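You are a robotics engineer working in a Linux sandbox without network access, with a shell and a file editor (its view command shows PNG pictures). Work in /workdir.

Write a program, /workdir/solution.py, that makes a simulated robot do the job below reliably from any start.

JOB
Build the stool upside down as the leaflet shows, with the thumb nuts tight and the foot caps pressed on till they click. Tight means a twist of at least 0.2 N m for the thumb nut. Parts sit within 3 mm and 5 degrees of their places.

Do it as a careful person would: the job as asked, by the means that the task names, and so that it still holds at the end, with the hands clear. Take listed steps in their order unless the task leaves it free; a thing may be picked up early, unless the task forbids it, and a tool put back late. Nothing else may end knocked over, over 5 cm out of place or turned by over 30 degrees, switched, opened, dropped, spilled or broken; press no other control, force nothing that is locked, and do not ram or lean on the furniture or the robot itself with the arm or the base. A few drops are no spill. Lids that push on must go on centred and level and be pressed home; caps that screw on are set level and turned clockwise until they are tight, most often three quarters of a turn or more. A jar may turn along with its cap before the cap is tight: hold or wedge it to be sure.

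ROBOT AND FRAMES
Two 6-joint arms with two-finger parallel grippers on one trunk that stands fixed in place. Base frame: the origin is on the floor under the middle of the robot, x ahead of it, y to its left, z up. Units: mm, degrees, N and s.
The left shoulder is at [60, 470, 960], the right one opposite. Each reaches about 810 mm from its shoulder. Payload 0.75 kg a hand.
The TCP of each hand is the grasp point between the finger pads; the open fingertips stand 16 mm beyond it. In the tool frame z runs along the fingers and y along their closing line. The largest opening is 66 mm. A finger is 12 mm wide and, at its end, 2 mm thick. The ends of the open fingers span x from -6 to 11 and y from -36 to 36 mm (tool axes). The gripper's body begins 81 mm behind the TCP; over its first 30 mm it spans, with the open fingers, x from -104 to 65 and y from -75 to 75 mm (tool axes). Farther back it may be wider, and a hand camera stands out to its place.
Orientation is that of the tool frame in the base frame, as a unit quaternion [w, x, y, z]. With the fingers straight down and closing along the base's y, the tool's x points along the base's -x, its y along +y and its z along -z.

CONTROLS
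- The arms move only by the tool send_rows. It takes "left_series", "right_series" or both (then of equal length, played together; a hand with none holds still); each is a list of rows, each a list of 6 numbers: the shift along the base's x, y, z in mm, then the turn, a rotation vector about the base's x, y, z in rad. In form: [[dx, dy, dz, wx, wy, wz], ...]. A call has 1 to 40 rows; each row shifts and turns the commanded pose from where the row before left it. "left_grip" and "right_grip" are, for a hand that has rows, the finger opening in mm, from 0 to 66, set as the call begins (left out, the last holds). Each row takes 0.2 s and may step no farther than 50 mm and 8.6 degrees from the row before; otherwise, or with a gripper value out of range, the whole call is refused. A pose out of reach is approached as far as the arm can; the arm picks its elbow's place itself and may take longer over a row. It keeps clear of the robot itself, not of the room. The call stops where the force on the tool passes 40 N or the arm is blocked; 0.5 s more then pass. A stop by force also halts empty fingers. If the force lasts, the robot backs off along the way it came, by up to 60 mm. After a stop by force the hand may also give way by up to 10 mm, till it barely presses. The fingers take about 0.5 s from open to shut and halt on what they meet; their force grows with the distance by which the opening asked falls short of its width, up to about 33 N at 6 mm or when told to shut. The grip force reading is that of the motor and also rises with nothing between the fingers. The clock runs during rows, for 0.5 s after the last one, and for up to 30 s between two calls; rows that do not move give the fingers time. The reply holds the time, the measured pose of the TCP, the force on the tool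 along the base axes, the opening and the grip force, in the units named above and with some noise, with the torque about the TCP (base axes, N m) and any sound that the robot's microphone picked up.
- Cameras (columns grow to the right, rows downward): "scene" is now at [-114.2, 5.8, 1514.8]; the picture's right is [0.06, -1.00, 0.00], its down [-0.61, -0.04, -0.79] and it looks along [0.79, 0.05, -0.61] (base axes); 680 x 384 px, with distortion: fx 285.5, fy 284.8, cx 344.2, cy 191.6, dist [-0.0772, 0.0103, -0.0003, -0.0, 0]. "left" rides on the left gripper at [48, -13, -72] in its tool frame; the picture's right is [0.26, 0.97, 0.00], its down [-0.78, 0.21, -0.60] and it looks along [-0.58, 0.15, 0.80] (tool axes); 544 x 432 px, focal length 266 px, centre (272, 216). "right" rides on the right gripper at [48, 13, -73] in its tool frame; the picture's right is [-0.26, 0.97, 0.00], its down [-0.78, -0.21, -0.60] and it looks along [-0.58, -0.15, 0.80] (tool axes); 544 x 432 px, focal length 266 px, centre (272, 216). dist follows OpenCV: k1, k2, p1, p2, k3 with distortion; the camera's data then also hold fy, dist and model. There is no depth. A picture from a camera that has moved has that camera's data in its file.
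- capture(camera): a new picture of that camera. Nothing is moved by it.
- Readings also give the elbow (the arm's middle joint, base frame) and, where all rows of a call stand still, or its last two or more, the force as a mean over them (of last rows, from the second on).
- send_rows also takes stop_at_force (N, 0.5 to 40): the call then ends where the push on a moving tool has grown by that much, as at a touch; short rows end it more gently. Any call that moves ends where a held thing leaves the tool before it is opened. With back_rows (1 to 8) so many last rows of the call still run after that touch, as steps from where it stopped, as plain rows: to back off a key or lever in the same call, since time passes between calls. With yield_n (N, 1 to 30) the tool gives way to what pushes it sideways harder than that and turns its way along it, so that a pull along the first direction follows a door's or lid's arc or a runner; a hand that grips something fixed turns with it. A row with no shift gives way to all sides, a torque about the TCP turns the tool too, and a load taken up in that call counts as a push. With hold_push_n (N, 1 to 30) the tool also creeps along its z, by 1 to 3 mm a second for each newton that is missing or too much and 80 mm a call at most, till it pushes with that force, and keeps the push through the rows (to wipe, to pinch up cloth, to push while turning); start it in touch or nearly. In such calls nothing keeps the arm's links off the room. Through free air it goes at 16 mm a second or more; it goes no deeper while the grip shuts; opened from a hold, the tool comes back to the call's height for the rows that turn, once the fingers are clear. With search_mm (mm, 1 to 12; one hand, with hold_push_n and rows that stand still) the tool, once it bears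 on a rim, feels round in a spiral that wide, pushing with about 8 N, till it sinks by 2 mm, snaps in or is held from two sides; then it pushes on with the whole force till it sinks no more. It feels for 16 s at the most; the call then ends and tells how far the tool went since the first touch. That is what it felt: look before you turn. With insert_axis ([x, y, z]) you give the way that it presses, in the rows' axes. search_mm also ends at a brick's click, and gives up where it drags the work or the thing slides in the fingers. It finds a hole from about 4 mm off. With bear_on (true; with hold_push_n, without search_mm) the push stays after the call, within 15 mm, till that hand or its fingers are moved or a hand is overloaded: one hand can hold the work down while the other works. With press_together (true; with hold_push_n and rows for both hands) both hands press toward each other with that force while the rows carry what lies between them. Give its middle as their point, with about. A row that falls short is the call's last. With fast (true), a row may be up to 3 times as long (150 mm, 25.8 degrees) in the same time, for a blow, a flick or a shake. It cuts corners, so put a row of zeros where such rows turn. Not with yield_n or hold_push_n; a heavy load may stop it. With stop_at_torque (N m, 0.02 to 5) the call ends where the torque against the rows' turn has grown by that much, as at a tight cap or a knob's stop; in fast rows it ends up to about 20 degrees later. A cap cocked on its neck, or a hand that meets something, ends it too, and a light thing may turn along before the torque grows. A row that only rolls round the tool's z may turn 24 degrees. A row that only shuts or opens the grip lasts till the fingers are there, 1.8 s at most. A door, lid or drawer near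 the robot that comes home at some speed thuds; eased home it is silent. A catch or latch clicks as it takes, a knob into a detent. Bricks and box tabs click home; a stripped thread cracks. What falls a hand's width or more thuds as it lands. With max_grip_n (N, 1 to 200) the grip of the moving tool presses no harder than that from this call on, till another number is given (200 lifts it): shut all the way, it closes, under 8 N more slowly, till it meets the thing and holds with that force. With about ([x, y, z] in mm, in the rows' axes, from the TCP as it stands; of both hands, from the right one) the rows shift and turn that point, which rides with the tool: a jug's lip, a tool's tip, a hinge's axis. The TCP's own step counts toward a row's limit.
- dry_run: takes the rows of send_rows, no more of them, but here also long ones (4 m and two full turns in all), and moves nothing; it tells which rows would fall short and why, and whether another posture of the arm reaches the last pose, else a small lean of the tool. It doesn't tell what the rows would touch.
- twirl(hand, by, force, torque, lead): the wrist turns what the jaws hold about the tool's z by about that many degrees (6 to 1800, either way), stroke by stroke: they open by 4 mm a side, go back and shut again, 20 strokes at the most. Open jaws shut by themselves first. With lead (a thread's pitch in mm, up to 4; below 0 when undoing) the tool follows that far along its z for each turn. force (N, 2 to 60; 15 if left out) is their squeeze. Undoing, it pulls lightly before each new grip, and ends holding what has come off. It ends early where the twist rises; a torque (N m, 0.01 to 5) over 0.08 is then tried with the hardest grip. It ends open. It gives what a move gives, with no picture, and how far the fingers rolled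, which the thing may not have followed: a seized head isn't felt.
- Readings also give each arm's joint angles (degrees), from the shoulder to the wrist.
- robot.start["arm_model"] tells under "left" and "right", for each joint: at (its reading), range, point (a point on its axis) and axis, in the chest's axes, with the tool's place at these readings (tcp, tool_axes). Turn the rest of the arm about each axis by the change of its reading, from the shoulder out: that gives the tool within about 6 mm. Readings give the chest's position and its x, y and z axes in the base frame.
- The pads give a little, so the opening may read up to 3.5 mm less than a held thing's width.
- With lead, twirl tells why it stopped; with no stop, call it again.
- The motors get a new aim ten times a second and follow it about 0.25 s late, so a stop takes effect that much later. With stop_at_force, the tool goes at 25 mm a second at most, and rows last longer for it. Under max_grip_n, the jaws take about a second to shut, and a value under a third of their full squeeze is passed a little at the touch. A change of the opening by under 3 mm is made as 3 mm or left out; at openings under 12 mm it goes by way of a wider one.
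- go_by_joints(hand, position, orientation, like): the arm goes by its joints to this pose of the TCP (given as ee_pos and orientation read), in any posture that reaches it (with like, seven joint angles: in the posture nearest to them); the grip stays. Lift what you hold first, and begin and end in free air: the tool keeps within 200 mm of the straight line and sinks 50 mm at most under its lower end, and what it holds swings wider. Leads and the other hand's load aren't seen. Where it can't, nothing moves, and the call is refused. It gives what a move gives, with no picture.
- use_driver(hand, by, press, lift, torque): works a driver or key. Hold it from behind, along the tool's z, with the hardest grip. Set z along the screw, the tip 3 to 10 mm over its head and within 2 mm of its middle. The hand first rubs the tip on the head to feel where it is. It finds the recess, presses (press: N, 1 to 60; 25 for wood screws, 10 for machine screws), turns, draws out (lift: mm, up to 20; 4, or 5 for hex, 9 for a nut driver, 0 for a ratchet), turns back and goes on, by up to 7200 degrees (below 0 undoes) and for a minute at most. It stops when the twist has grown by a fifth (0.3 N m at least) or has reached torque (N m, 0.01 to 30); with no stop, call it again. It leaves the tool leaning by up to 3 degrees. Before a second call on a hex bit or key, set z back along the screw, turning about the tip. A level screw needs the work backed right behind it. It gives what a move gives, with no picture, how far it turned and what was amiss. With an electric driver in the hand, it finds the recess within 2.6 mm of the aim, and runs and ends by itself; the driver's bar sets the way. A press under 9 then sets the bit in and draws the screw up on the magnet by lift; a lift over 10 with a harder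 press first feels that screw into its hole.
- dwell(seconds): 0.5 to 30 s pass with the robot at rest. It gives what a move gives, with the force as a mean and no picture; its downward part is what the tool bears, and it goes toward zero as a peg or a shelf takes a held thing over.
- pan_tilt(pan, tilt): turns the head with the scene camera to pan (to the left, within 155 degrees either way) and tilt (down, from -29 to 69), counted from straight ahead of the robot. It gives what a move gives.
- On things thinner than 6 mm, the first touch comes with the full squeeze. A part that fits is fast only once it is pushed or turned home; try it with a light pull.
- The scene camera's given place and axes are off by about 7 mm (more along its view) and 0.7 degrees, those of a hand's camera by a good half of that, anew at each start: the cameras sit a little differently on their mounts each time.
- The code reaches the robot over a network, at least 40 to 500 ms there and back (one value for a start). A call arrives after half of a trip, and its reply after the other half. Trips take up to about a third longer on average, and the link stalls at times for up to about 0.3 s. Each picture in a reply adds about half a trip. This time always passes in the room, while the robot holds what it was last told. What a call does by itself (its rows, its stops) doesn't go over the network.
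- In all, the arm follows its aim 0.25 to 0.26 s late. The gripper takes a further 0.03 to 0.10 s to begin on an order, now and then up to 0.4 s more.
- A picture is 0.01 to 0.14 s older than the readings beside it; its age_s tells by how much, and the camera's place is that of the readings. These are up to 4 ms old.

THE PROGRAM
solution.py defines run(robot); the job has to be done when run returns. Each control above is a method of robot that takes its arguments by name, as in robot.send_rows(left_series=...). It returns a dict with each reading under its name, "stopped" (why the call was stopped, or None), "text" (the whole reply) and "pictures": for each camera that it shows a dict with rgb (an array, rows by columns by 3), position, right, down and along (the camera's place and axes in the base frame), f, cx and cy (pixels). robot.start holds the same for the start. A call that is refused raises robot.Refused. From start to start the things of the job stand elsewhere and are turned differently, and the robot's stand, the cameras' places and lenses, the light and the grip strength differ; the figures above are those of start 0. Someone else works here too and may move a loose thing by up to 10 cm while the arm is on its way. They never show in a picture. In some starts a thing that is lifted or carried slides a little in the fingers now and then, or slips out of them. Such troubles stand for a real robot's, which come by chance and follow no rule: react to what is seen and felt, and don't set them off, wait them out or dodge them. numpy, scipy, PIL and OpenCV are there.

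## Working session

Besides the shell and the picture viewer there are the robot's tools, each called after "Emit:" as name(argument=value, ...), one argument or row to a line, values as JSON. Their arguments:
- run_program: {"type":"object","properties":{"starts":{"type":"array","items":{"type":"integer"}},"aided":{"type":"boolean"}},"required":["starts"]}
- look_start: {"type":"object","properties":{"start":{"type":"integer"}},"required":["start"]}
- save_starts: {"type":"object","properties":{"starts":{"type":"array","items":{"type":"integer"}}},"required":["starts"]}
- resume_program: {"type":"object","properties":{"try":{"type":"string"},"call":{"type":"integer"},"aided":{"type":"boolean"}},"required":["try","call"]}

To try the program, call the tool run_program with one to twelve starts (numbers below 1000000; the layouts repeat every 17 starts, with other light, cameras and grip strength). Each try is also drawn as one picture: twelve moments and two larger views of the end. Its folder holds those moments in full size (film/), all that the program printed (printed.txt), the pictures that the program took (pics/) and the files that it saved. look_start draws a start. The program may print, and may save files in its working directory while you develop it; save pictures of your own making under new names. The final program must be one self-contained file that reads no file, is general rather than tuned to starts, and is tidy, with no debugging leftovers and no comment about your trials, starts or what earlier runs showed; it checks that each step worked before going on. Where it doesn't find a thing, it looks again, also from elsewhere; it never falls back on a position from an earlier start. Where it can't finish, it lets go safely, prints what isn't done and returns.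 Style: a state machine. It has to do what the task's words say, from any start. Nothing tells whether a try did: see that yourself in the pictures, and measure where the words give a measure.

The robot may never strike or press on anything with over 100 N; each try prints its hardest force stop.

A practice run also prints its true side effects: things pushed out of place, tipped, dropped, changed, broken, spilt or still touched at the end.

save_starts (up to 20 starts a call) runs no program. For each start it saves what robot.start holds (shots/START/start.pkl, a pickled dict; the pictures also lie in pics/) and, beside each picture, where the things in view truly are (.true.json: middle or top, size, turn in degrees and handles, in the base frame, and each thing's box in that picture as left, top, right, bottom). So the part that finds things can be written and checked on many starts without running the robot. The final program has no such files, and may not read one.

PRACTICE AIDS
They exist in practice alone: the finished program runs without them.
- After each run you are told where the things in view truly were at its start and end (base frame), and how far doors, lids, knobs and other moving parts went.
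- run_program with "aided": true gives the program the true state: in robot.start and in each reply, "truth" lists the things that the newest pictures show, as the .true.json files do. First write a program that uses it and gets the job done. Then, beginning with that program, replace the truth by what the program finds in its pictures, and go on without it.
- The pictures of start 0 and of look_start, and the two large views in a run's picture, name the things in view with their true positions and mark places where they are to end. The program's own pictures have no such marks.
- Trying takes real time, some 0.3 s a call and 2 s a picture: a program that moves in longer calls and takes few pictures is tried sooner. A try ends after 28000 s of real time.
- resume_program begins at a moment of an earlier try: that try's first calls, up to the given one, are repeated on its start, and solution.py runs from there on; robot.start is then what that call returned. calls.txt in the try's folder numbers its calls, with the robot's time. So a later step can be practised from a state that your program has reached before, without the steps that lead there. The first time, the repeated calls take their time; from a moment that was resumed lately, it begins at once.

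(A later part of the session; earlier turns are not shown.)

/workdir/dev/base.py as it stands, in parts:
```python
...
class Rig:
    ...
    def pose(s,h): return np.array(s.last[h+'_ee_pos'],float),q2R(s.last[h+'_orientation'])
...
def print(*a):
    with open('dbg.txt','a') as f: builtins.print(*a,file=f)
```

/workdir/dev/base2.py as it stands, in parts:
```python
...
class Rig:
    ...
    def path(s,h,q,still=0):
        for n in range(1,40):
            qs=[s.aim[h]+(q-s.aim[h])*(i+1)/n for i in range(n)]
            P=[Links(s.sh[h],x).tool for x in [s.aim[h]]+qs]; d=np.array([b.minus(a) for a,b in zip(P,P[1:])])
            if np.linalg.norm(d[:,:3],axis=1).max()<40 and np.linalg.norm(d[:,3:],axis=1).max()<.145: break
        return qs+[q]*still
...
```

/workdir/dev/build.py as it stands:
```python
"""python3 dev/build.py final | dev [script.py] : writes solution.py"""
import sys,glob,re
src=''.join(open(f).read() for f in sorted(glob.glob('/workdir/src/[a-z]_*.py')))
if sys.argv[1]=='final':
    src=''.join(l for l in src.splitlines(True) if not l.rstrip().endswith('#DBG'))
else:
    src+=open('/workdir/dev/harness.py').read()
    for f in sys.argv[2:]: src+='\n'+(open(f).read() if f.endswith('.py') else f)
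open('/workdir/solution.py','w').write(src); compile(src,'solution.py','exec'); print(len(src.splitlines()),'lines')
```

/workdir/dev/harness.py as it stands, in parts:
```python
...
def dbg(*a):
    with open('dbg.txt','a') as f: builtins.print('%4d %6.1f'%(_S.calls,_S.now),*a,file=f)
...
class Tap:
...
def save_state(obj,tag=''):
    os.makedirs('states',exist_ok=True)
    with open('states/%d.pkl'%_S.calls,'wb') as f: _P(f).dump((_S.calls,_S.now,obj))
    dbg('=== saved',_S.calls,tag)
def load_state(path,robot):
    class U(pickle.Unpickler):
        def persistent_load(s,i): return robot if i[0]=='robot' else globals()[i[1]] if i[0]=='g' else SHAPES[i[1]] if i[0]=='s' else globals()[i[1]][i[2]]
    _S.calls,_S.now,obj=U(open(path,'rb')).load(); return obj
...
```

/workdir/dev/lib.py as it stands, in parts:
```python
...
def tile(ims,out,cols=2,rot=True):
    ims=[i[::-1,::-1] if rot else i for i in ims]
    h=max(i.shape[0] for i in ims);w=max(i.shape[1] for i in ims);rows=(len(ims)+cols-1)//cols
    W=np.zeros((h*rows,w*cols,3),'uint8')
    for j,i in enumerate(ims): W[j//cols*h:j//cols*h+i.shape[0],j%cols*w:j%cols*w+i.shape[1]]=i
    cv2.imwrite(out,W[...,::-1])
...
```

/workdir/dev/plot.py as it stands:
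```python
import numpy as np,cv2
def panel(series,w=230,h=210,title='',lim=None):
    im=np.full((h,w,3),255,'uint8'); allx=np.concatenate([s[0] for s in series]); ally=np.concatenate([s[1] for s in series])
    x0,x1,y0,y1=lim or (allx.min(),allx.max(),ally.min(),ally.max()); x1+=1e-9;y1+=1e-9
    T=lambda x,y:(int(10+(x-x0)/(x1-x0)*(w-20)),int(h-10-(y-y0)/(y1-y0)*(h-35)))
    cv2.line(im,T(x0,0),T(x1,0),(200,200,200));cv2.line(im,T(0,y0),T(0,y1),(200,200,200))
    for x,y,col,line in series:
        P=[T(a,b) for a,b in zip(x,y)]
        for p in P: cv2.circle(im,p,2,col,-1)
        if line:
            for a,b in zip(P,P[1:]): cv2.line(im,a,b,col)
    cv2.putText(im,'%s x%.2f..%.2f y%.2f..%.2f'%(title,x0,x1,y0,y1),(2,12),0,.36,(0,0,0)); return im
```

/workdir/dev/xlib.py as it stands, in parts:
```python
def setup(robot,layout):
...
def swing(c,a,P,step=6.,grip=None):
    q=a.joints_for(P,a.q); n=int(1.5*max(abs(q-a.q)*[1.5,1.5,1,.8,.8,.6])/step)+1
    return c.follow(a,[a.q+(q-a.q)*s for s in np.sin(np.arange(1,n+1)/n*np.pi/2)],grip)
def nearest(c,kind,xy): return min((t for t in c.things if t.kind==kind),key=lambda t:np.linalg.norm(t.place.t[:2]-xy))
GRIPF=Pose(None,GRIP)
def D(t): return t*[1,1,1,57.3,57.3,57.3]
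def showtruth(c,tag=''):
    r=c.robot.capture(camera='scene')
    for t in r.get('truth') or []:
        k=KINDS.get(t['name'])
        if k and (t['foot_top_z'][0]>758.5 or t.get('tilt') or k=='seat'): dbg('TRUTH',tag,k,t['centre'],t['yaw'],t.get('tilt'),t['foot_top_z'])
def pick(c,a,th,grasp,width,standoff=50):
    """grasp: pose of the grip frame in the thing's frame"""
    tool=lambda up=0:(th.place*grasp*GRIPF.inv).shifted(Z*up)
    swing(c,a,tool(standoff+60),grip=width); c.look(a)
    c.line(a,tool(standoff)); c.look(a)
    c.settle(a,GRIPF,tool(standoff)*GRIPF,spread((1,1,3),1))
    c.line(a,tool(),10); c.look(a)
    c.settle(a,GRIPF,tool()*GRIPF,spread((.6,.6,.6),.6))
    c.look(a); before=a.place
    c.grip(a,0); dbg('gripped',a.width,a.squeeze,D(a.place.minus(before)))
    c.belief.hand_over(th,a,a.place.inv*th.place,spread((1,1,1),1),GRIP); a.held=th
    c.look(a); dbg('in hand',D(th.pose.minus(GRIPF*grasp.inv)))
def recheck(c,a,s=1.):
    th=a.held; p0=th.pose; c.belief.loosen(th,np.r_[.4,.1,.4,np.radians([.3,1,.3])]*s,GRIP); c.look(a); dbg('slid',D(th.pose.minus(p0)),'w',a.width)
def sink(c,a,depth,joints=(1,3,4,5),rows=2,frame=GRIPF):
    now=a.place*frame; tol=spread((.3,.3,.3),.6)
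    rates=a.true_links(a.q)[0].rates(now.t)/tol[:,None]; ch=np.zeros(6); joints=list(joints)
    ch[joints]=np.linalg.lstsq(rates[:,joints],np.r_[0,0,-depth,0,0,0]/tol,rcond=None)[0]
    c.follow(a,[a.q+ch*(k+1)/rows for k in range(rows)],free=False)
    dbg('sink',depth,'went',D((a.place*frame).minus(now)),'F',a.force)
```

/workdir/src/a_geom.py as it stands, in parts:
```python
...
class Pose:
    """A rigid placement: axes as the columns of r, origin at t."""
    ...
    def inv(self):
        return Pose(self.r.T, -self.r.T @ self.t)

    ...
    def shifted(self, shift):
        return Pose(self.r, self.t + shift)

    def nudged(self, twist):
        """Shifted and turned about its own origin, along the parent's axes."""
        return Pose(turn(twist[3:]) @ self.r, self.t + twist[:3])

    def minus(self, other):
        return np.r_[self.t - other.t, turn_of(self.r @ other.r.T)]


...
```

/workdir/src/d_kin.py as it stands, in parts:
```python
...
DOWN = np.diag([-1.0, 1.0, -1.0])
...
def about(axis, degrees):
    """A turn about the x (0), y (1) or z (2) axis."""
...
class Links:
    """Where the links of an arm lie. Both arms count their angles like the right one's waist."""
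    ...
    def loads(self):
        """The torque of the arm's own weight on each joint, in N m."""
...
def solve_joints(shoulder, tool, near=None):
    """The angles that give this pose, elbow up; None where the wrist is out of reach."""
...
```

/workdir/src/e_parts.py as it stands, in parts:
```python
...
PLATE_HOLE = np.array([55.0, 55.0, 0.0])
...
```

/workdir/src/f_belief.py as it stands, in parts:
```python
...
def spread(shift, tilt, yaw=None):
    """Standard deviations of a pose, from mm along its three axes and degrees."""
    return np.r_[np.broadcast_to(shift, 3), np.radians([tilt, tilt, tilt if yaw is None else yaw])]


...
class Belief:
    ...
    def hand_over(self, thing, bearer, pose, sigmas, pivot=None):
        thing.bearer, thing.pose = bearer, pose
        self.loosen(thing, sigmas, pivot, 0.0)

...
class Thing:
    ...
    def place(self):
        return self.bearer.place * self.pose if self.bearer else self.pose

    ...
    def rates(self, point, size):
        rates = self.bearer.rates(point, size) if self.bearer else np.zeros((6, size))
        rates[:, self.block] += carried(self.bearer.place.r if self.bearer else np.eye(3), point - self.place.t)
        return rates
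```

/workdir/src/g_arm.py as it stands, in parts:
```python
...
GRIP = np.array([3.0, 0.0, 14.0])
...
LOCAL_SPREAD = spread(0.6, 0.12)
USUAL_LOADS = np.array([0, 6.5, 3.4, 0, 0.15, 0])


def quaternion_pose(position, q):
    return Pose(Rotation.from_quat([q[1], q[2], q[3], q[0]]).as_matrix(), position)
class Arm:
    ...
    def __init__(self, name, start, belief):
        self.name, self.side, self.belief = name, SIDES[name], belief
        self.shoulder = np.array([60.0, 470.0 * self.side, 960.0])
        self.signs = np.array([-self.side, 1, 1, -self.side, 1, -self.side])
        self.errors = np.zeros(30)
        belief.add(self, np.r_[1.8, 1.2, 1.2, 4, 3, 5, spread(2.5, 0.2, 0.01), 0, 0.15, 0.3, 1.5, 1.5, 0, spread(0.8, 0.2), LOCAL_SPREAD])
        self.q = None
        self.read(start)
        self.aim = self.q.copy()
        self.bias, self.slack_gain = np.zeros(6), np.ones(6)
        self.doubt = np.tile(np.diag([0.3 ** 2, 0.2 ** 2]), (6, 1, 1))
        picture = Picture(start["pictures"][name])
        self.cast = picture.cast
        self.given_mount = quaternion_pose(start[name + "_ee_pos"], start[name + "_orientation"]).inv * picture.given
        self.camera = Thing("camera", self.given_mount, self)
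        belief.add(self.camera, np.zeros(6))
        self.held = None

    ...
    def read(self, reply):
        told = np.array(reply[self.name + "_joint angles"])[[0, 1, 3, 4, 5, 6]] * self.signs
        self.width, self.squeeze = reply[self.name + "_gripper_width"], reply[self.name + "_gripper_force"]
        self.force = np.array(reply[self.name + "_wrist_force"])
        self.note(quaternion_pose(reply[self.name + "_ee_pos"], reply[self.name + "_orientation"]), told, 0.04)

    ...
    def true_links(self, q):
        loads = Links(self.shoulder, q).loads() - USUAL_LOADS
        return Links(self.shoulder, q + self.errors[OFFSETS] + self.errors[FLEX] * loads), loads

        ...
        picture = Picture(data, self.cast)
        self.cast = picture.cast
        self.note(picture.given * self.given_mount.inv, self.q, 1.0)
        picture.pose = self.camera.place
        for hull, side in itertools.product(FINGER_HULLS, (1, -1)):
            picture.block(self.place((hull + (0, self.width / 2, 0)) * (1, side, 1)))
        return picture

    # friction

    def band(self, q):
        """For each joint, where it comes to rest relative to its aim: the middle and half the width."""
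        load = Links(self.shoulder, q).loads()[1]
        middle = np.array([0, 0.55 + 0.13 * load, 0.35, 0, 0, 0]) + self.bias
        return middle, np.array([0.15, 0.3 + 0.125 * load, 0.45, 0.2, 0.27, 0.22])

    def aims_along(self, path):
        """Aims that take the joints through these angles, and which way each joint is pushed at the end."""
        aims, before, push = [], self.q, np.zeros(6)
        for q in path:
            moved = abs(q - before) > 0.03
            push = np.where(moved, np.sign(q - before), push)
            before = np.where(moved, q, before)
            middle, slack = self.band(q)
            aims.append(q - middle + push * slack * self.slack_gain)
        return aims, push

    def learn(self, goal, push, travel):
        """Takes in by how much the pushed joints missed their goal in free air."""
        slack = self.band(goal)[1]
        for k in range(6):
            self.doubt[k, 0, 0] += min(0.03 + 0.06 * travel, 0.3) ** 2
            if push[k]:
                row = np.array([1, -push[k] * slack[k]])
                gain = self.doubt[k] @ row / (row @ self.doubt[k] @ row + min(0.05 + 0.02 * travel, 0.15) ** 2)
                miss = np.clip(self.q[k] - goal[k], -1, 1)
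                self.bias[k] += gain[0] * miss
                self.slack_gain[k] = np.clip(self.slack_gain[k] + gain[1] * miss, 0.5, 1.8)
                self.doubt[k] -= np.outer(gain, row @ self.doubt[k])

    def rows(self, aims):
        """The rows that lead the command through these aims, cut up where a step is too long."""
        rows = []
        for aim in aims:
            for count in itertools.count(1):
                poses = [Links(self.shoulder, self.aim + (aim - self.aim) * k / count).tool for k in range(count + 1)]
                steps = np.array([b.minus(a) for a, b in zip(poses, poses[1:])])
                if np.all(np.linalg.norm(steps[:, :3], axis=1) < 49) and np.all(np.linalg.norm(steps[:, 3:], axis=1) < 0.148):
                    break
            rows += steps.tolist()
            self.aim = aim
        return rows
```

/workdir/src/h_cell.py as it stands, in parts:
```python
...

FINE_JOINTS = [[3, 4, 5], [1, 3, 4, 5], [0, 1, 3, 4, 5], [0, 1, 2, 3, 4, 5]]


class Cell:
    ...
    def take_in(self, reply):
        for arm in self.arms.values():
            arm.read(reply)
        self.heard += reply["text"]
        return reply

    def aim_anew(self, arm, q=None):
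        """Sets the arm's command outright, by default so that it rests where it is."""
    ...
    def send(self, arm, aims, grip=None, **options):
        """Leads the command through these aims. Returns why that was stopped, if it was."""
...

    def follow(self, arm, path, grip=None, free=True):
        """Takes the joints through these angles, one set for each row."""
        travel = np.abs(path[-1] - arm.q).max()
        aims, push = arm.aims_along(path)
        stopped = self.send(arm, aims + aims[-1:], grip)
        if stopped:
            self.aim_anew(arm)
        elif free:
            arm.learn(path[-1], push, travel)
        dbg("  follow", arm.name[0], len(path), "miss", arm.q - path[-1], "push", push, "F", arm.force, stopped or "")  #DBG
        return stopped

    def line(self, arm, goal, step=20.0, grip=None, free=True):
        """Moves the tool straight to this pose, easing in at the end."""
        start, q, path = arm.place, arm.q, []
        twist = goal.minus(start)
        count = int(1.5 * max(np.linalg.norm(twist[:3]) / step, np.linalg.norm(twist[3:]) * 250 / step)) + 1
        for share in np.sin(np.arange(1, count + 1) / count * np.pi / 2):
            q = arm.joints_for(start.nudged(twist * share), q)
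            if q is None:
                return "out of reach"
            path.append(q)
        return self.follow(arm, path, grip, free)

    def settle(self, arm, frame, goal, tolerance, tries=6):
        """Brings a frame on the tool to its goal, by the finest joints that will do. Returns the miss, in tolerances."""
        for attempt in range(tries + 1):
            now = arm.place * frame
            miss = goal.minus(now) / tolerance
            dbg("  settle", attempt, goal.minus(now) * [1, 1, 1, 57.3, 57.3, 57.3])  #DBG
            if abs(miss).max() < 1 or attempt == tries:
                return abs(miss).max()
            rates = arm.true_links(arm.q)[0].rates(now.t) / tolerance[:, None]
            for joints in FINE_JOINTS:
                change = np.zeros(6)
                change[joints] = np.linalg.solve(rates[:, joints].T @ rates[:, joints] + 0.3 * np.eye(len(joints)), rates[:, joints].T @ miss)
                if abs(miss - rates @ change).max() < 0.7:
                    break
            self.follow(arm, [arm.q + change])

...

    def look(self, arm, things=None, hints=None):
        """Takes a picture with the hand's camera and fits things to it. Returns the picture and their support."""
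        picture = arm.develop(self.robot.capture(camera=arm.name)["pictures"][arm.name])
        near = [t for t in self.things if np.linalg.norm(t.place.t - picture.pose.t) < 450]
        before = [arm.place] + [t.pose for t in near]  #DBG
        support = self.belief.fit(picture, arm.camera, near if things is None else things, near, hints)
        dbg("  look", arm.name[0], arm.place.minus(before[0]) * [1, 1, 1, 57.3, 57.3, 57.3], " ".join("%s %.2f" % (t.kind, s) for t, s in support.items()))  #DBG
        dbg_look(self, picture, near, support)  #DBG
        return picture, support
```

```bash
cd /workdir && cat >> dev/lib.py <<'EOF'
def calls(run):
    out=[]; f=open(f'/workdir/runs/{run}/calls.pkl','rb')
    while True:
        try: out.append(pickle.load(f))
        except EOFError: return out
EOF
python3 - <<'EOF'
exec(open('/workdir/dev/lib.py').read())
exec(open('/workdir/dev/plot.py').read())
L=pickle.load(open('/workdir/runs/010_start3/fr.pkl','rb')); C=calls('010_start3')[2:]; rows=[]
print(C[5][2],C[5][3]['text'])
for k,h in ((0,'left'),(1,'right')):
    sh=np.array([60,470*(1,-1)[k],960.]); A=np.array([l[2][k][0] for l in L]); Q=np.array([l[2][k][1] for l in L])
    T=[]
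    for q,c in zip(Q,C):
        l=Links(sh,q); J=l.rates(l.tool.t)*57.3; T.append(J.T@np.r_[np.array(c[3][h+'_wrist_force'])/1000,c[3][h+'_wrist_torque']])
    T=np.array(T); t=np.arange(len(T))*1.
    rows.append(np.hstack([panel([(t,(Q-A)[:,j],(0,0,255),1)],title='e j%d'%(j+1)) for j in range(6)]))
    rows.append(np.hstack([panel([(t,T[:,j],(200,0,0),1)],title='T j%d'%(j+1)) for j in range(6)]))
cv2.imwrite('/workdir/v/a.png',np.vstack(rows))
EOF
```

```text
{'left_series': [[0.28072765680707334, 0.442810737585404, 0.0, 2.21384130184864e-18, 1.8095912919622325e-18, 0.0010471975511964194], [0.0, 0.0, 0.0, 0.0, 0.0, 0.0]], 'right_series': [[-0.153563114786607, -0.23034802539132215, -0.03349637122710192, -0.0011622176530511309, 0.0007737916264164587, 6.937756080645034e-06], [0.0, 0.0, 0.0, 0.0, 0.0, 0.0]]} time: 70.5
left_ee_pos: [482.8, 201.6, 1018.4]
left_orientation: [-0.004, -0.001, 1.0, -0.002]
left_wrist_force: [-3.1, 1.7, -0.5]
left_wrist_torque: [-0.01, -0.08, -0.02]
left_gripper_width: 66.1
left_gripper_force: 0.0
left_joint angles: [32.2, 30.4, 0.0, 54.0, 0.5, 95.9, 32.3]
left_elbow: [232.2, 362.1, 1189.0]
right_ee_pos: [311.7, -89.8, 1000.8]
right_orientation: [0.012, -0.018, 1.0, 0.022]
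right_wrist_force: [1.6, 2.4, -8.6]
right_wrist_torque: [-0.12, 0.07, 0.0]
right_gripper_width: 16.0
right_gripper_force: 28.9
right_joint angles: [56.3, 17.6, 0.0, 77.8, 0.4, 81.8, 54.3]
right_elbow: [142.1, -347.0, 1228.0]
left joints allow a turn about the tool's z of: [200.0, -140.0]
right joints allow a turn about the tool's z of: [120.0, -230.0]
chest position: [0.4, 0.1, 960.2]
chest axes: [[1.0, 0.0, -0.0001], [0.0, 1.0, 0.0], [0.0001, 0.0, 1.0]]
head pan, tilt: [12.5, 44.4]
```

View /workdir/v/a.png

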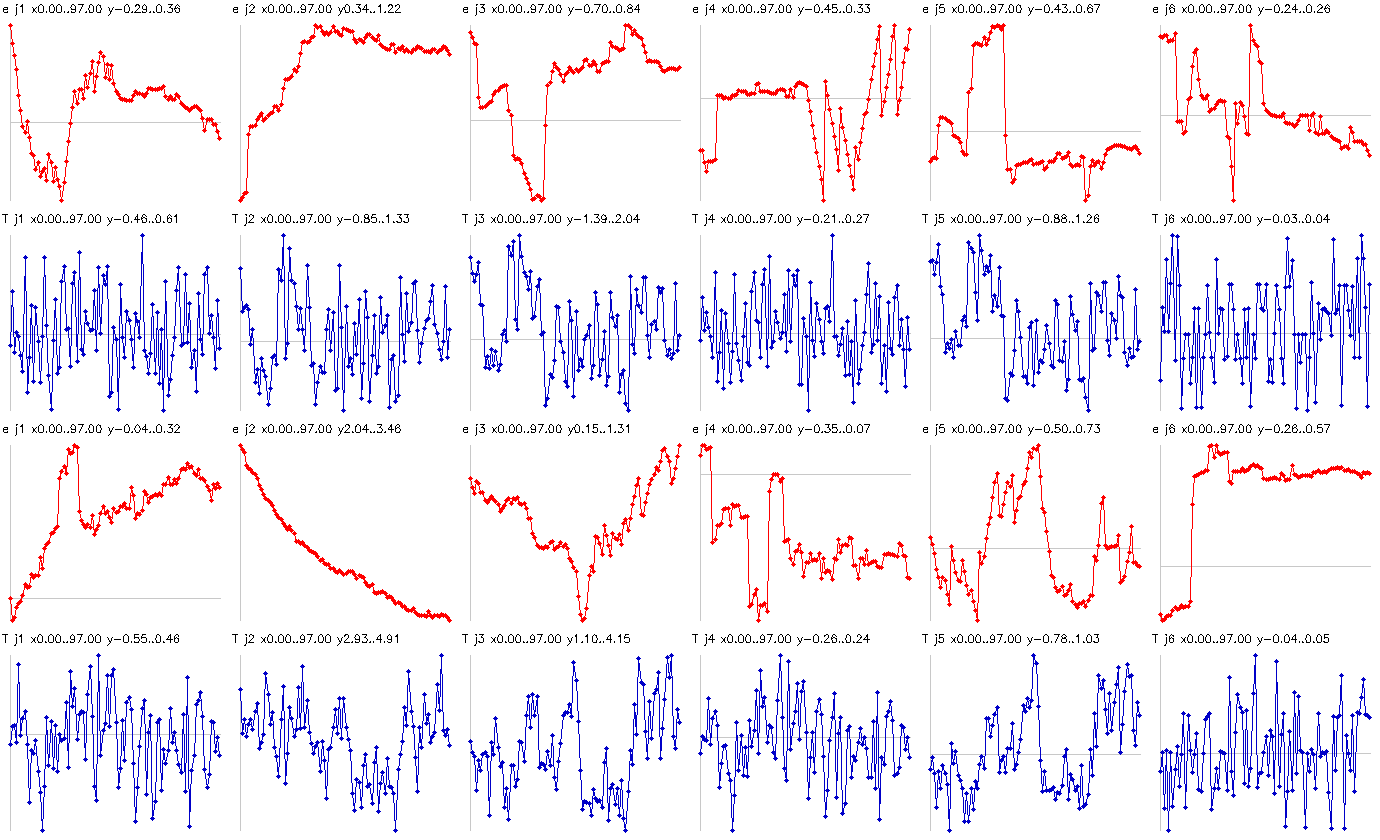

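```bash
cd /workdir && cat > dev/x2.py <<'EOF'
def run(robot):
    robot=Tap(robot); c=load_state('/workdir/runs/008_start3/states/9.pkl',robot); L,R=c.arms['left'],c.arms['right']
    swing(c,L,Pose(DOWN,[420,470,1020])); swing(c,R,Pose(DOWN,[560,-470,1020]))
    log=[]; acc=np.zeros(6)
    def step(d):
        nonlocal acc; acc=acc+d
        r=c.take_in(robot.send_rows(**{a.name+'_series':[list(map(float,d))] for a in (L,R)})); log.append((acc,[(a.aim.copy(),a.q.copy()) for a in (L,R)]))
    E=np.eye(6)
    for k in range(20): step(E[0]*0)
    for j,s in ((0,.4),(1,.4),(5,.0012),(4,.0012)):
      for k in range(28): step(E[j]*s)
      for k in range(28): step(-E[j]*s)
    pickle.dump(log,open('fr.pkl','wb'))
EOF
python3 dev/build.py dev dev/xlib.py dev/x2.py
cat > dev/an8.py <<'EOF'
exec(open('/workdir/dev/lib.py').read())
exec(open('/workdir/dev/plot.py').read())
L=pickle.load(open(f'/workdir/runs/{sys.argv[1]}/fr.pkl','rb')); rows=[]
for j in range(6):
  row=[]
  for k in (0,1):
    sh=np.array([60,470*(1,-1)[k],960.]); a0=L[0][1][k][0]; P0=Links(sh,a0).tool
    A=np.array([solve_joints(sh,P0.nudged(l[0]),a0) for l in L])-a0; Q=np.array([l[1][k][1] for l in L])-a0; t=np.arange(len(L))*1.
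    row.append(panel([(t,A[:,j],(0,0,255),1),(t,Q[:,j],(200,0,0),1)],w=690,h=190,title='j%d'%(j+1)))
  rows.append(np.hstack(row))
cv2.imwrite('/workdir/v/a.png',np.vstack(rows))
EOF
```

```text
980 lines
```

Emit:
resume_program(
  try="008_start3",
  call=9,
)

```text
start 3: the program ran to its end; ended at 225 s after 246 calls; force stops 0; side effects: none; picture: runs/011_start3/film.png
truly, at the start (base frame, mm): stool seat middle [430.0, 37.0, 761.0], turned -87.0 degrees; tie strap middle [382.0, 334.0, 756.0], turned -89.0 degrees; tie strap middle [436.0, 335.0, 756.0], turned -89.0 degrees; gold stool leg middle [522.0, 309.0, 829.0], turned 175.0 degrees; washer middle [390.0, -175.0, 759.0], turned -90.0 degrees; gold stool leg middle [681.0, 507.0, 829.0], turned -47.0 degrees; washer middle [390.0, -225.0, 759.0], turned -90.0 degrees; gold stool leg middle [641.0, -288.0, 829.0], turned -15.0 degrees; washer middle [390.0, -275.0, 759.0], turned -90.0 degrees; gold stool leg middle [490.0, -311.0, 829.0], turned 36.0 degrees; washer middle [390.0, -325.0, 759.0], turned -90.0 degrees; thumb nut middle [440.0, -426.0, 748.0], turned 72.0 degrees; foot cap middle [349.0, 544.0, 752.0], turned -31.0 degrees; thumb nut middle [451.0, -176.0, 748.0], turned -174.0 degrees; foot cap middle [460.0, 475.0, 752.0], turned 128.0 degrees; thumb nut middle [354.0, -388.0, 748.0], turned 109.0 degrees
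truly, at the end (base frame, mm): stool seat middle [430.0, 37.0, 761.0], turned -87.0 degrees; tie strap middle [382.0, 334.0, 756.0], turned -89.0 degrees; tie strap middle [436.0, 335.0, 756.0], turned -89.0 degrees; gold stool leg middle [522.0, 309.0, 829.0], turned 175.0 degrees; washer middle [390.0, -175.0, 759.0], turned -90.0 degrees; gold stool leg middle [681.0, 507.0, 829.0], turned -47.0 degrees; washer middle [390.0, -225.0, 759.0], turned -90.0 degrees; gold stool leg middle [641.0, -288.0, 829.0], turned -15.0 degrees; washer middle [390.0, -275.0, 759.0], turned -90.0 degrees; gold stool leg middle [490.0, -311.0, 829.0], turned 36.0 degrees; washer middle [390.0, -325.0, 759.0], turned -90.0 degrees; thumb nut middle [440.0, -426.0, 748.0], turned 72.0 degrees; foot cap middle [349.0, 544.0, 752.0], turned -31.0 degrees; thumb nut middle [451.0, -176.0, 748.0], turned -174.0 degrees; foot cap middle [460.0, 475.0, 752.0], turned 128.0 degrees; thumb nut middle [354.0, -388.0, 748.0], turned 109.0 degrees
```

```bash
cd /workdir && python3 dev/an8.py 011_start3
```

```text
(no output)
```

View /workdir/v/a.png

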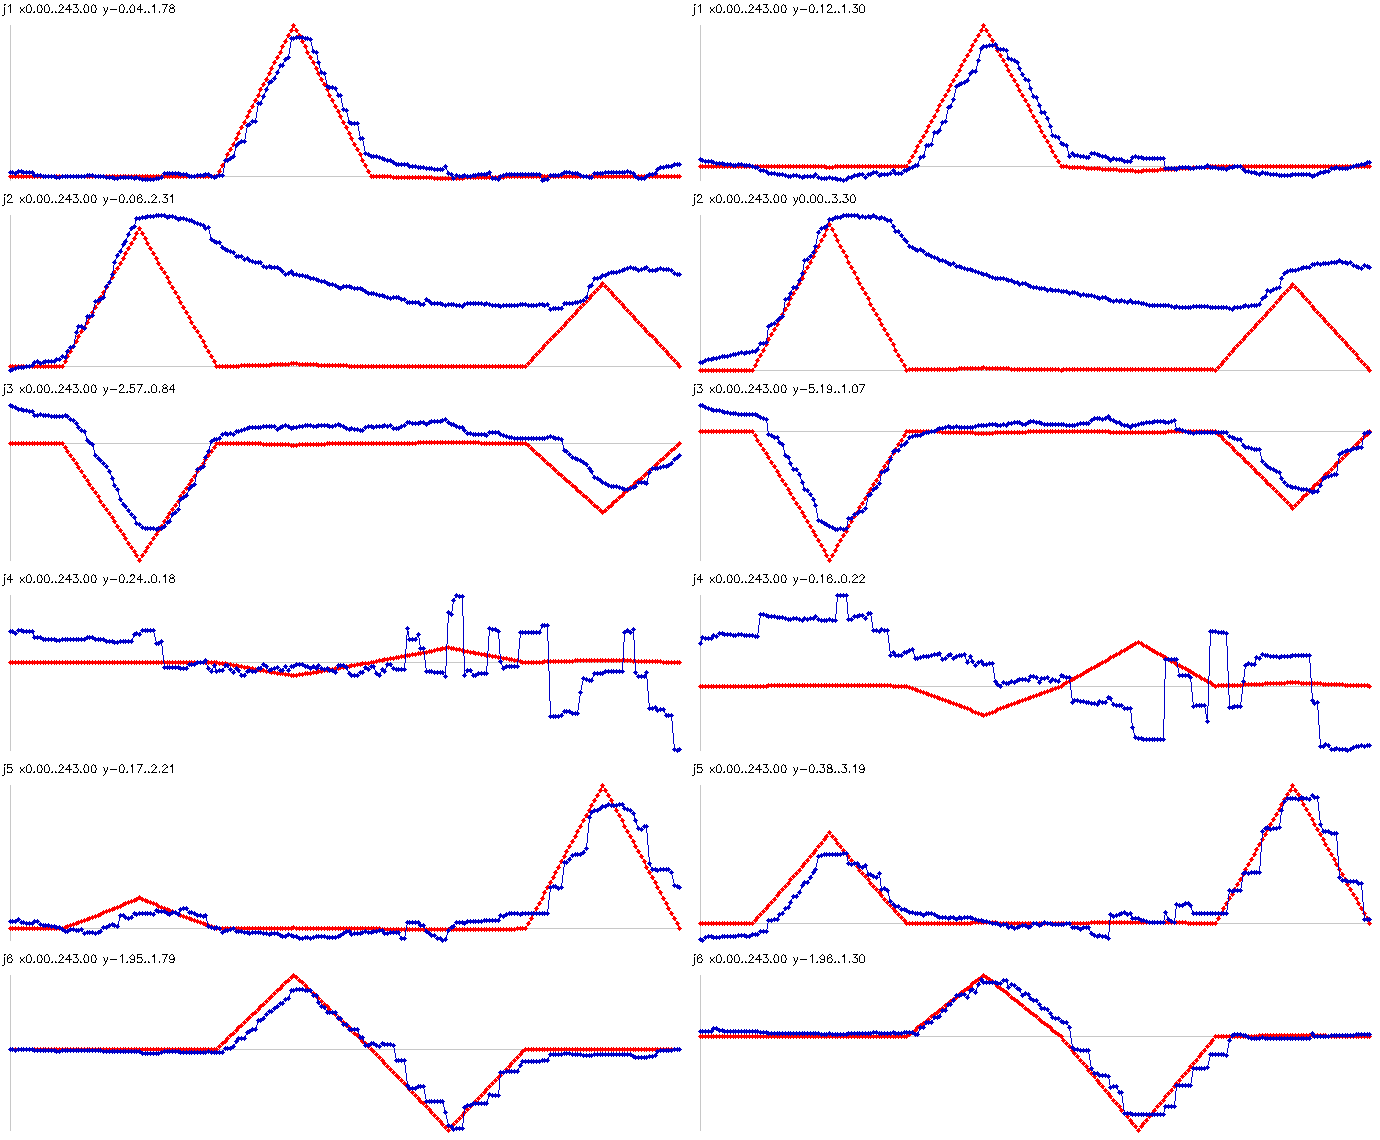

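```bash
cd /workdir && cat > dev/x2.py <<'EOF'
def run(robot):
    robot=Tap(robot); c=load_state('/workdir/runs/008_start3/states/9.pkl',robot); L,R=c.arms['left'],c.arms['right']
    swing(c,L,Pose(DOWN,[420,470,1020])); swing(c,R,Pose(DOWN,[560,-470,1020]))
    log=[]; acc=np.zeros(6); P0=Links(R.shoulder,R.aim).tool
    def step(d):
        nonlocal acc; acc=acc+d; P=P0.nudged(acc); x,y,z,w=Rotation.from_matrix(P.r).as_quat().tolist()
        r=c.take_in(robot.go_by_joints(hand='right',position=P.t.tolist(),orientation=[w,x,y,z],like=np.insert(R.aim*R.signs,2,0).tolist())); log.append((acc,[(a.aim.copy(),a.q.copy()) for a in (L,R)]))
    E=np.eye(6)
    for j,s in ((1,.3),(5,.0012),(4,.0012)):
      for k in range(24): step(E[j]*s)
      for k in range(24): step(-E[j]*s)
    pickle.dump(log,open('fr.pkl','wb'))
EOF
python3 dev/build.py dev dev/xlib.py dev/x2.py
cat > dev/an7.py <<'EOF'
exec(open('/workdir/dev/lib.py').read())
def rq(x,s): return np.round(x/s)*s
L=pickle.load(open('/workdir/runs/011_start3/fr.pkl','rb')); D=[]
for k in (0,1):
    sh=np.array([60,470*(1,-1)[k],960.]); a0=L[0][1][k][0]; P0=Links(sh,a0).tool
    P=[P0.nudged(l[0]) for l in L[130:]]; Q=np.array([l[1][k][1] for l in L[130:]]); A=np.array([solve_joints(sh,p,a0) for p in P])
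    Ji=np.linalg.inv(Links(sh,a0).rates(P0.t))[:,3:]
    D.append((Rotation.from_matrix([p.r for p in P]),np.diff(Q-A,axis=0),Ji))
res=[]
for gi,G in enumerate(Rotation.create_group('O')):
  for psi in np.arange(0,360,90):
    W=Rotation.from_euler('z',psi,degrees=True)
    for name,s in (('rv',.01),('q',.01),('q',.005),('q',.004),('e',.01),('m',.01),('rv',1/128)):
        x=[];y=[]
        for R,dE,Ji in D:
            T=W*R*G
            T2=Rotation.from_rotvec(rq(T.as_rotvec(),s)) if name=='rv' else Rotation.from_quat(rq(T.as_quat(),s)) if name=='q' else Rotation.from_euler('xyz',rq(T.as_euler('xyz'),s)) if name=='e' else Rotation.from_matrix(rq(T.as_matrix(),s))
            e=(W.inv()*T2*T.inv()*W).as_rotvec()@Ji.T
            x.append(np.diff(e,axis=0)[:,3:].ravel()); y.append(dE[:,3:].ravel())
        res.append((np.corrcoef(np.concatenate(x),np.concatenate(y))[0,1],gi,psi,name,s))
for r in sorted(res)[::-1][:8]: print(r)
EOF
python3 -W ignore dev/an7.py
```

```text
979 lines
(np.float64(0.11142602237395965), 22, np.int64(270), 'rv', 0.0078125)
(np.float64(0.11142602237395906), 23, np.int64(90), 'rv', 0.0078125)
(np.float64(0.11142602237395774), 0, np.int64(180), 'rv', 0.0078125)
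(np.float64(0.11142602237395768), 1, np.int64(0), 'rv', 0.0078125)
(np.float64(0.10967850498221596), 2, np.int64(90), 'rv', 0.01)
(np.float64(0.10967850498221511), 15, np.int64(0), 'rv', 0.01)
(np.float64(0.10967850498221453), 3, np.int64(270), 'rv', 0.01)
(np.float64(0.10967850498221078), 14, np.int64(180), 'rv', 0.01)
```

Emit:
resume_program(
  try="008_start3",
  call=9,
)

```text
start 3: the program ran to its end; ended at 141 s after 146 calls; force stops 0; side effects: none; picture: runs/012_start3/film.png
truly, at the start (base frame, mm): stool seat middle [430.0, 37.0, 761.0], turned -87.0 degrees; tie strap middle [382.0, 334.0, 756.0], turned -89.0 degrees; tie strap middle [436.0, 335.0, 756.0], turned -89.0 degrees; gold stool leg middle [522.0, 309.0, 829.0], turned 175.0 degrees; washer middle [390.0, -175.0, 759.0], turned -90.0 degrees; gold stool leg middle [681.0, 507.0, 829.0], turned -47.0 degrees; washer middle [390.0, -225.0, 759.0], turned -90.0 degrees; gold stool leg middle [641.0, -288.0, 829.0], turned -15.0 degrees; washer middle [390.0, -275.0, 759.0], turned -90.0 degrees; gold stool leg middle [490.0, -311.0, 829.0], turned 36.0 degrees; washer middle [390.0, -325.0, 759.0], turned -90.0 degrees; thumb nut middle [440.0, -426.0, 748.0], turned 72.0 degrees; foot cap middle [349.0, 544.0, 752.0], turned -31.0 degrees; thumb nut middle [451.0, -176.0, 748.0], turned -174.0 degrees; foot cap middle [460.0, 475.0, 752.0], turned 128.0 degrees; thumb nut middle [354.0, -388.0, 748.0], turned 109.0 degrees
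truly, at the end (base frame, mm): stool seat middle [430.0, 37.0, 761.0], turned -87.0 degrees; tie strap middle [382.0, 334.0, 756.0], turned -89.0 degrees; tie strap middle [436.0, 335.0, 756.0], turned -89.0 degrees; gold stool leg middle [522.0, 309.0, 829.0], turned 175.0 degrees; washer middle [390.0, -175.0, 759.0], turned -90.0 degrees; gold stool leg middle [681.0, 507.0, 829.0], turned -47.0 degrees; washer middle [390.0, -225.0, 759.0], turned -90.0 degrees; gold stool leg middle [641.0, -288.0, 829.0], turned -15.0 degrees; washer middle [390.0, -275.0, 759.0], turned -90.0 degrees; gold stool leg middle [490.0, -311.0, 829.0], turned 36.0 degrees; washer middle [390.0, -325.0, 759.0], turned -90.0 degrees; thumb nut middle [440.0, -426.0, 748.0], turned 72.0 degrees; foot cap middle [349.0, 544.0, 752.0], turned -31.0 degrees; thumb nut middle [451.0, -176.0, 748.0], turned -174.0 degrees; foot cap middle [460.0, 475.0, 752.0], turned 128.0 degrees; thumb nut middle [354.0, -388.0, 748.0], turned 109.0 degrees
```

```bash
cd /workdir && python3 dev/an8.py 012_start3 && python3 -c "
import cv2; i=cv2.imread('v/a.png'); cv2.imwrite('v/a.png',i[:,690:])"
```

```text
(no output)
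```

View /workdir/v/a.png

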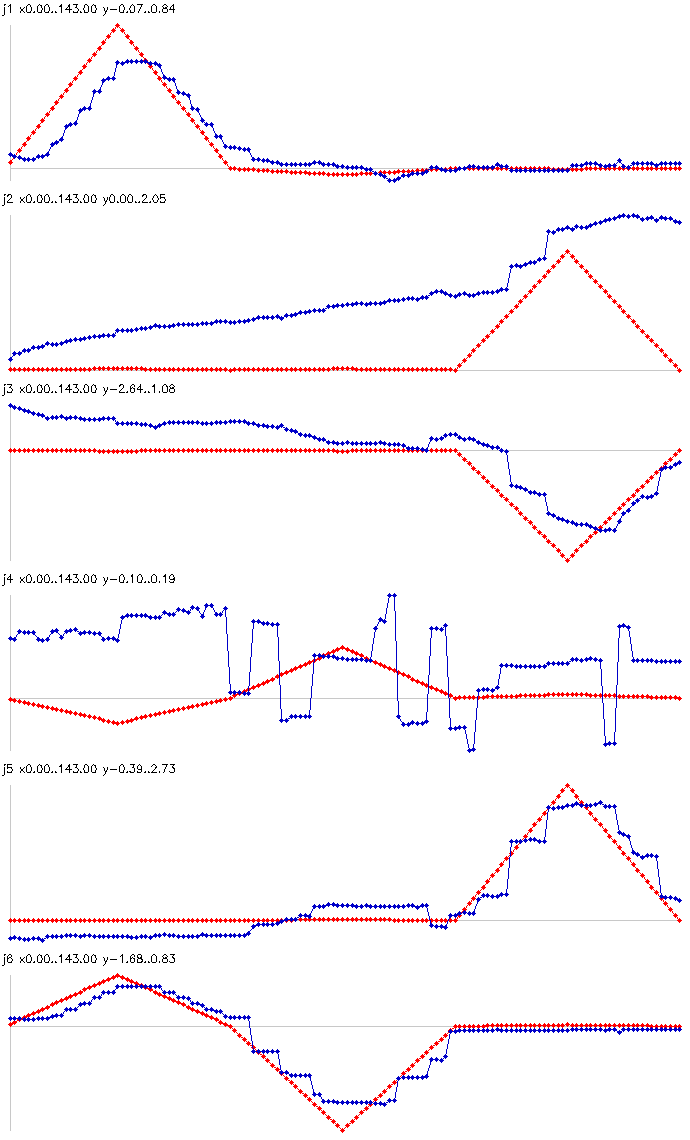

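```bash
cd /workdir
python3 - <<'EOF'
s=open('src/g_arm.py').read()
i=s.index('    # friction'); j=s.index('    def rows(self, aims)')
s=s[:i]+'''    # friction

    def band(self, q):
        """For each joint, where it comes to rest relative to its aim: the middle and half the width."""
        links = Links(self.shoulder, q)
        own = links.loads()[1]
        extra = np.sum(np.cross(links.tool(self.load_at) - links.pivots, -Z) * links.axes, 1) * self.load / 1000
        middle = np.array([0, 0.55 + 0.13 * own, 0.3, 0, 0, 0]) + extra / STIFFNESS + self.bias
        return middle, np.array([0.17, 0.3 + 0.125 * own, 0.4, 0.12, 0.2, 0.15]) + abs(extra) * (0, 0.125, 0.07, 0.1, 0.1, 0)

    def strain(self):
        """Where each joint stands relative to the middle of its band, and the band's half width."""
        middle, slack = self.band(self.q)
        return self.q - self.aim - middle - self.ripple, slack

    def pent_up(self, point):
        """How far this point would move if nothing held it."""
        rest, slack = self.strain()
        return Links(self.shoulder, self.q).rates(point)[:3] @ (np.clip(rest, -slack, slack) - rest)

    def aims_along(self, path):
        """Aims that take the joints through these angles, and which way each joint is pushed at the end."""
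        rest, slack = self.strain()
        aims, before, push = [], self.q, -np.clip(rest / slack, -1, 1)
        for q in path:
            moved = abs(q - before) > 0.3 * np.minimum(slack, 0.5)
            push = np.where(moved, np.sign(q - before), push)
            before = np.where(moved, q, before)
            middle, slack = self.band(q)
            aims.append(q - middle + push * slack)
        return aims

    def shift_for(self, point, wanted, scale):
        """The plain shift of the command that comes nearest to the wanted move of a point, and the move it gives."""
        links = Links(self.shoulder, self.q)
        rates, to_joints = links.rates(point), np.linalg.inv(links.rates(links.tool.t))[:, :3]
        rest, slack = self.strain()
        rest, best = np.clip(rest, -slack, slack), wanted[:3]
        for step in (1.6, 0.5, 0.15):
            shifts = best + step * SHIFT_GRID
            turns = shifts @ to_joints.T
            moves = (turns - np.clip(turns, rest - slack, rest + slack)) @ rates.T
            k = np.argmin(np.sum(((moves - wanted) / scale) ** 2, 1) + 0.01 * np.sum(shifts ** 2, 1))
            best = shifts[k]
        return best, moves[k]

    def learn(self, before, rate):
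        """After a move through free air, a joint that was just moving stands at the edge of its band."""
        rest, slack = self.strain()
        moving = abs(self.q - before) > 0.25 * np.minimum(slack, 0.6)
        miss = rest - np.where(moving, -np.sign(self.q - before) * slack, np.clip(rest, -slack, slack))
        lasting = rate * np.clip(miss, -0.8, 0.8)
        self.bias += lasting
        self.ripple += miss - lasting

'''+s[j:]
s=s.replace('''        self.bias, self.slack_gain = np.zeros(6), np.ones(6)
        self.doubt = np.tile(np.diag([0.3 ** 2, 0.2 ** 2]), (6, 1, 1))
''','''        self.bias, self.ripple = np.zeros((2, 6))
        self.load, self.load_at = 0.0, GRIP
''')
s=s.replace('''USUAL_LOADS = np.array([0, 6.5, 3.4, 0, 0.15, 0])
''','''USUAL_LOADS = np.array([0, 6.5, 3.4, 0, 0.15, 0])
STIFFNESS = np.array([1.7, 3.0, 4.5, 1.0, 1.5, 0.5])
SHIFT_GRID = np.array(list(itertools.product(range(-4, 5), repeat=3)))
''')
s=s.replace('"""Aims that take the joints through these angles, and which way each joint is pushed at the end."""','"""Aims that take the joints through these angles."""')
open('src/g_arm.py','w').write(s)

s=open('src/h_cell.py').read()
s=s.replace('''FINE_JOINTS = [[3, 4, 5], [1, 3, 4, 5], [0, 1, 3, 4, 5], [0, 1, 2, 3, 4, 5]]

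''','')
i=s.index('    def follow('); j=s.index('    def line(')
s=s[:i]+'''    def follow(self, arm, path, grip=None, free=True):
        """Takes the joints through these angles, one set for each row."""
        aims = arm.aims_along(path)
        before = ([arm.q] + path)[max(len(path) - 3, 0)]
        arm.ripple[:] = 0
        stopped = self.send(arm, aims + aims[-1:], grip)
        dbg("  follow", arm.name[0], len(path), "miss", arm.q - path[-1], "F", arm.force, stopped or "")  #DBG
        if stopped:
            self.aim_anew(arm)
        elif free:
            arm.learn(before + arm.q - path[-1] if len(path) > 1 else before, 0.25)
        return stopped

    def nudge(self, arm, shift, free=True, rows=2):
        """Shifts the command without turning it, which the motors follow more finely."""
        before, tool = arm.q, Links(arm.shoulder, arm.aim).tool
        aims = [solve_joints(arm.shoulder, tool.shifted(shift * min((k + 1) / (rows - 1), 1)), arm.aim) for k in range(rows)]
        if any(aim is None for aim in aims):
            return "out of reach"
        stopped = self.send(arm, aims)
        if stopped:
            self.aim_anew(arm)
        elif free:
            arm.learn(before, 0.0)
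        return stopped

'''+s[j:]
i=s.index('    def settle('); j=s.index('    def look(')
s=s[:i]+'''    def steer(self, arm, frame, move, tolerance, free=True):
        """Makes a small move with a frame on the tool."""
        now = arm.place * frame
        shift, expected = arm.shift_for(now.t, move, tolerance)
        if not free or abs((expected - move) / tolerance).max() < 0.85:
            self.nudge(arm, shift, free)
            dbg("  nudge", D(move), "by", shift, "exp", D(expected), "got", D((arm.place * frame).minus(now)))  #DBG
        else:
            rates = arm.true_links(arm.q)[0].rates(now.t) / tolerance[:, None]
            self.follow(arm, [arm.q + np.linalg.solve(rates.T @ rates + 0.5 * np.eye(6), rates.T @ (move / tolerance))])
            dbg("  joints", D(move), "got", D((arm.place * frame).minus(now)))  #DBG

    def settle(self, arm, frame, goal, tolerance, tries=6):
        """Brings a frame on the tool to its goal. Returns the miss, in tolerances."""
        for _ in range(tries):
            miss = goal.minus(arm.place * frame)
            if np.all(abs(miss) < tolerance):
                break
            self.steer(arm, frame, miss, tolerance)
        return abs(goal.minus(arm.place * frame) / tolerance).max()

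    def grip(self, arm, width, **options):
        self.send(arm, [arm.aim] * 3, width, **options)

'''+s[j:]
open('src/h_cell.py','w').write(s)
s=open('dev/xlib.py').read()
s=s.replace("def D(t): return t*[1,1,1,57.3,57.3,57.3]\n","")
s=s[:s.index('def sink')]
s+='''def feel_in(c,a,F,goal,depth=3.,tol=.6,steps=25):
    """goal: pose of frame F at first touch"""
    T=spread((.4,.4,1.5),.8); touches=0
    for k in range(steps):
        now=a.place*F; miss=goal.minus(now); h=-miss[2]; pent=a.pent_up(now.t)
        dbg('feel',k,D(-miss),'pent',pent)
        if h<-depth: return True
        lateral=np.linalg.norm(miss[:2]); miss[3:]=0
        if pent[2]<-1.5 and h<1.2:
            touches+=1; miss[2]=min(-3-pent[2],0)
            if touches>3: miss[:2]+=.35*np.sqrt(touches-3)*np.array([np.cos(2.4*touches),np.sin(2.4*touches)])
        elif lateral>tol and h>0: miss[2]=-max(.4*(h-1),.3)
        else: miss[2]=-h-depth-1
        c.steer(a,F,miss,T,free=False)
    return False
'''
s=s.replace("a.held=th\n","a.held=th\n    if th.kind=='leg': a.load,a.load_at=6.5,th.pose((22,22,30))\n")
open('dev/xlib.py','w').write(s)
EOF
echo 'def D(t): return t*[1,1,1,57.3,57.3,57.3]' >> dev/harness.py
cat > dev/x1.py <<'EOF'
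def run(robot):
    robot=Tap(robot); c=setup(robot,3); L,R=c.arms['left'],c.arms['right']
    swing(c,L,Pose(DOWN,[300,500,1060]))
    for P in (Pose(DOWN,[330,-60,1000]),Pose(about(2,-30)@DOWN,[330,-250,1020])):
        swing(c,R,P); c.look(R)
    leg=nearest(c,'leg',(481,-367)); grasp=Pose(DOWN,(0,0,130))
    pick(c,R,leg,grasp,45,60)
    c.line(R,R.place.shifted(Z*70),12); recheck(c,R)
    hole=Pose(None,PLATE_HOLE); goal=lambda up:c.seat.place*Pose(None,(-70,-70,42+up))
    F=lambda:leg.pose*hole
    c.line(R,goal(25)*F().inv,15); recheck(c,R)
    save_state(c)
    for rep in range(4):
        c.line(R,goal(5)*F().inv,8); recheck(c,R,.5)
        dbg('RESULT',feel_in(c,R,F(),goal(-.5)))
        if rep<3: c.line(R,goal(25)*F().inv,8)
    save_state(c); showtruth(c)
    for d in (6,6,6,6):
        c.nudge(R,-d*Z,False,3); dbg('at',D((R.place*F()).minus(goal(-20))),R.pent_up(R.place.t))
    save_state(c); showtruth(c)
    c.grip(R,40); showtruth(c); R.load=0
    c.line(R,R.place.shifted(Z*80),10); showtruth(c)
    c.belief.hand_over(leg,c.seat,Pose(None,(-125,-125,22)),spread((2,2,2),1)); R.held=None; c.look(R); dbg(D(leg.pose.minus(Pose(None,(-125,-125,22)))))
    save_state(c)
EOF
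python3 dev/build.py dev dev/xlib.py dev/x1.py
```

```text
1043 lines
```

Emit:
run_program(
  starts=[3],
  aided=true,
)

```text
start 3: the program ran to its end; ended at 94 s after 75 calls; force stops 0; side effects: none; picture: runs/013_start3/film.png
truly, at the start (base frame, mm): stool seat middle [430.0, 37.0, 761.0], turned -87.0 degrees; tie strap middle [382.0, 334.0, 756.0], turned -89.0 degrees; tie strap middle [436.0, 335.0, 756.0], turned -89.0 degrees; gold stool leg middle [522.0, 309.0, 829.0], turned 175.0 degrees; washer middle [390.0, -175.0, 759.0], turned -90.0 degrees; gold stool leg middle [681.0, 507.0, 829.0], turned -47.0 degrees; washer middle [390.0, -225.0, 759.0], turned -90.0 degrees; gold stool leg middle [641.0, -288.0, 829.0], turned -15.0 degrees; washer middle [390.0, -275.0, 759.0], turned -90.0 degrees; gold stool leg middle [490.0, -311.0, 829.0], turned 36.0 degrees; washer middle [390.0, -325.0, 759.0], turned -90.0 degrees; thumb nut middle [440.0, -426.0, 748.0], turned 72.0 degrees; foot cap middle [349.0, 544.0, 752.0], turned -31.0 degrees; thumb nut middle [451.0, -176.0, 748.0], turned -174.0 degrees; foot cap middle [460.0, 475.0, 752.0], turned 128.0 degrees; thumb nut middle [354.0, -388.0, 748.0], turned 109.0 degrees
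truly, at the end (base frame, mm): stool seat middle [430.0, 37.0, 761.0], turned -87.0 degrees; tie strap middle [382.0, 334.0, 756.0], turned -89.0 degrees; tie strap middle [436.0, 335.0, 756.0], turned -89.0 degrees; gold stool leg middle [522.0, 309.0, 829.0], turned 175.0 degrees; washer middle [390.0, -175.0, 759.0], turned -90.0 degrees; gold stool leg middle [681.0, 507.0, 829.0], turned -47.0 degrees; washer middle [390.0, -225.0, 759.0], turned -90.0 degrees; gold stool leg middle [641.0, -288.0, 829.0], turned -15.0 degrees; washer middle [390.0, -275.0, 759.0], turned -90.0 degrees; gold stool leg middle [486.0, -231.0, 829.0], turned 33.0 degrees; washer middle [390.0, -325.0, 759.0], turned -90.0 degrees; thumb nut middle [440.0, -426.0, 748.0], turned 72.0 degrees; foot cap middle [349.0, 544.0, 752.0], turned -31.0 degrees; thumb nut middle [451.0, -176.0, 748.0], turned -174.0 degrees; foot cap middle [460.0, 475.0, 752.0], turned 128.0 degrees; thumb nut middle [354.0, -388.0, 748.0], turned 109.0 degrees
```

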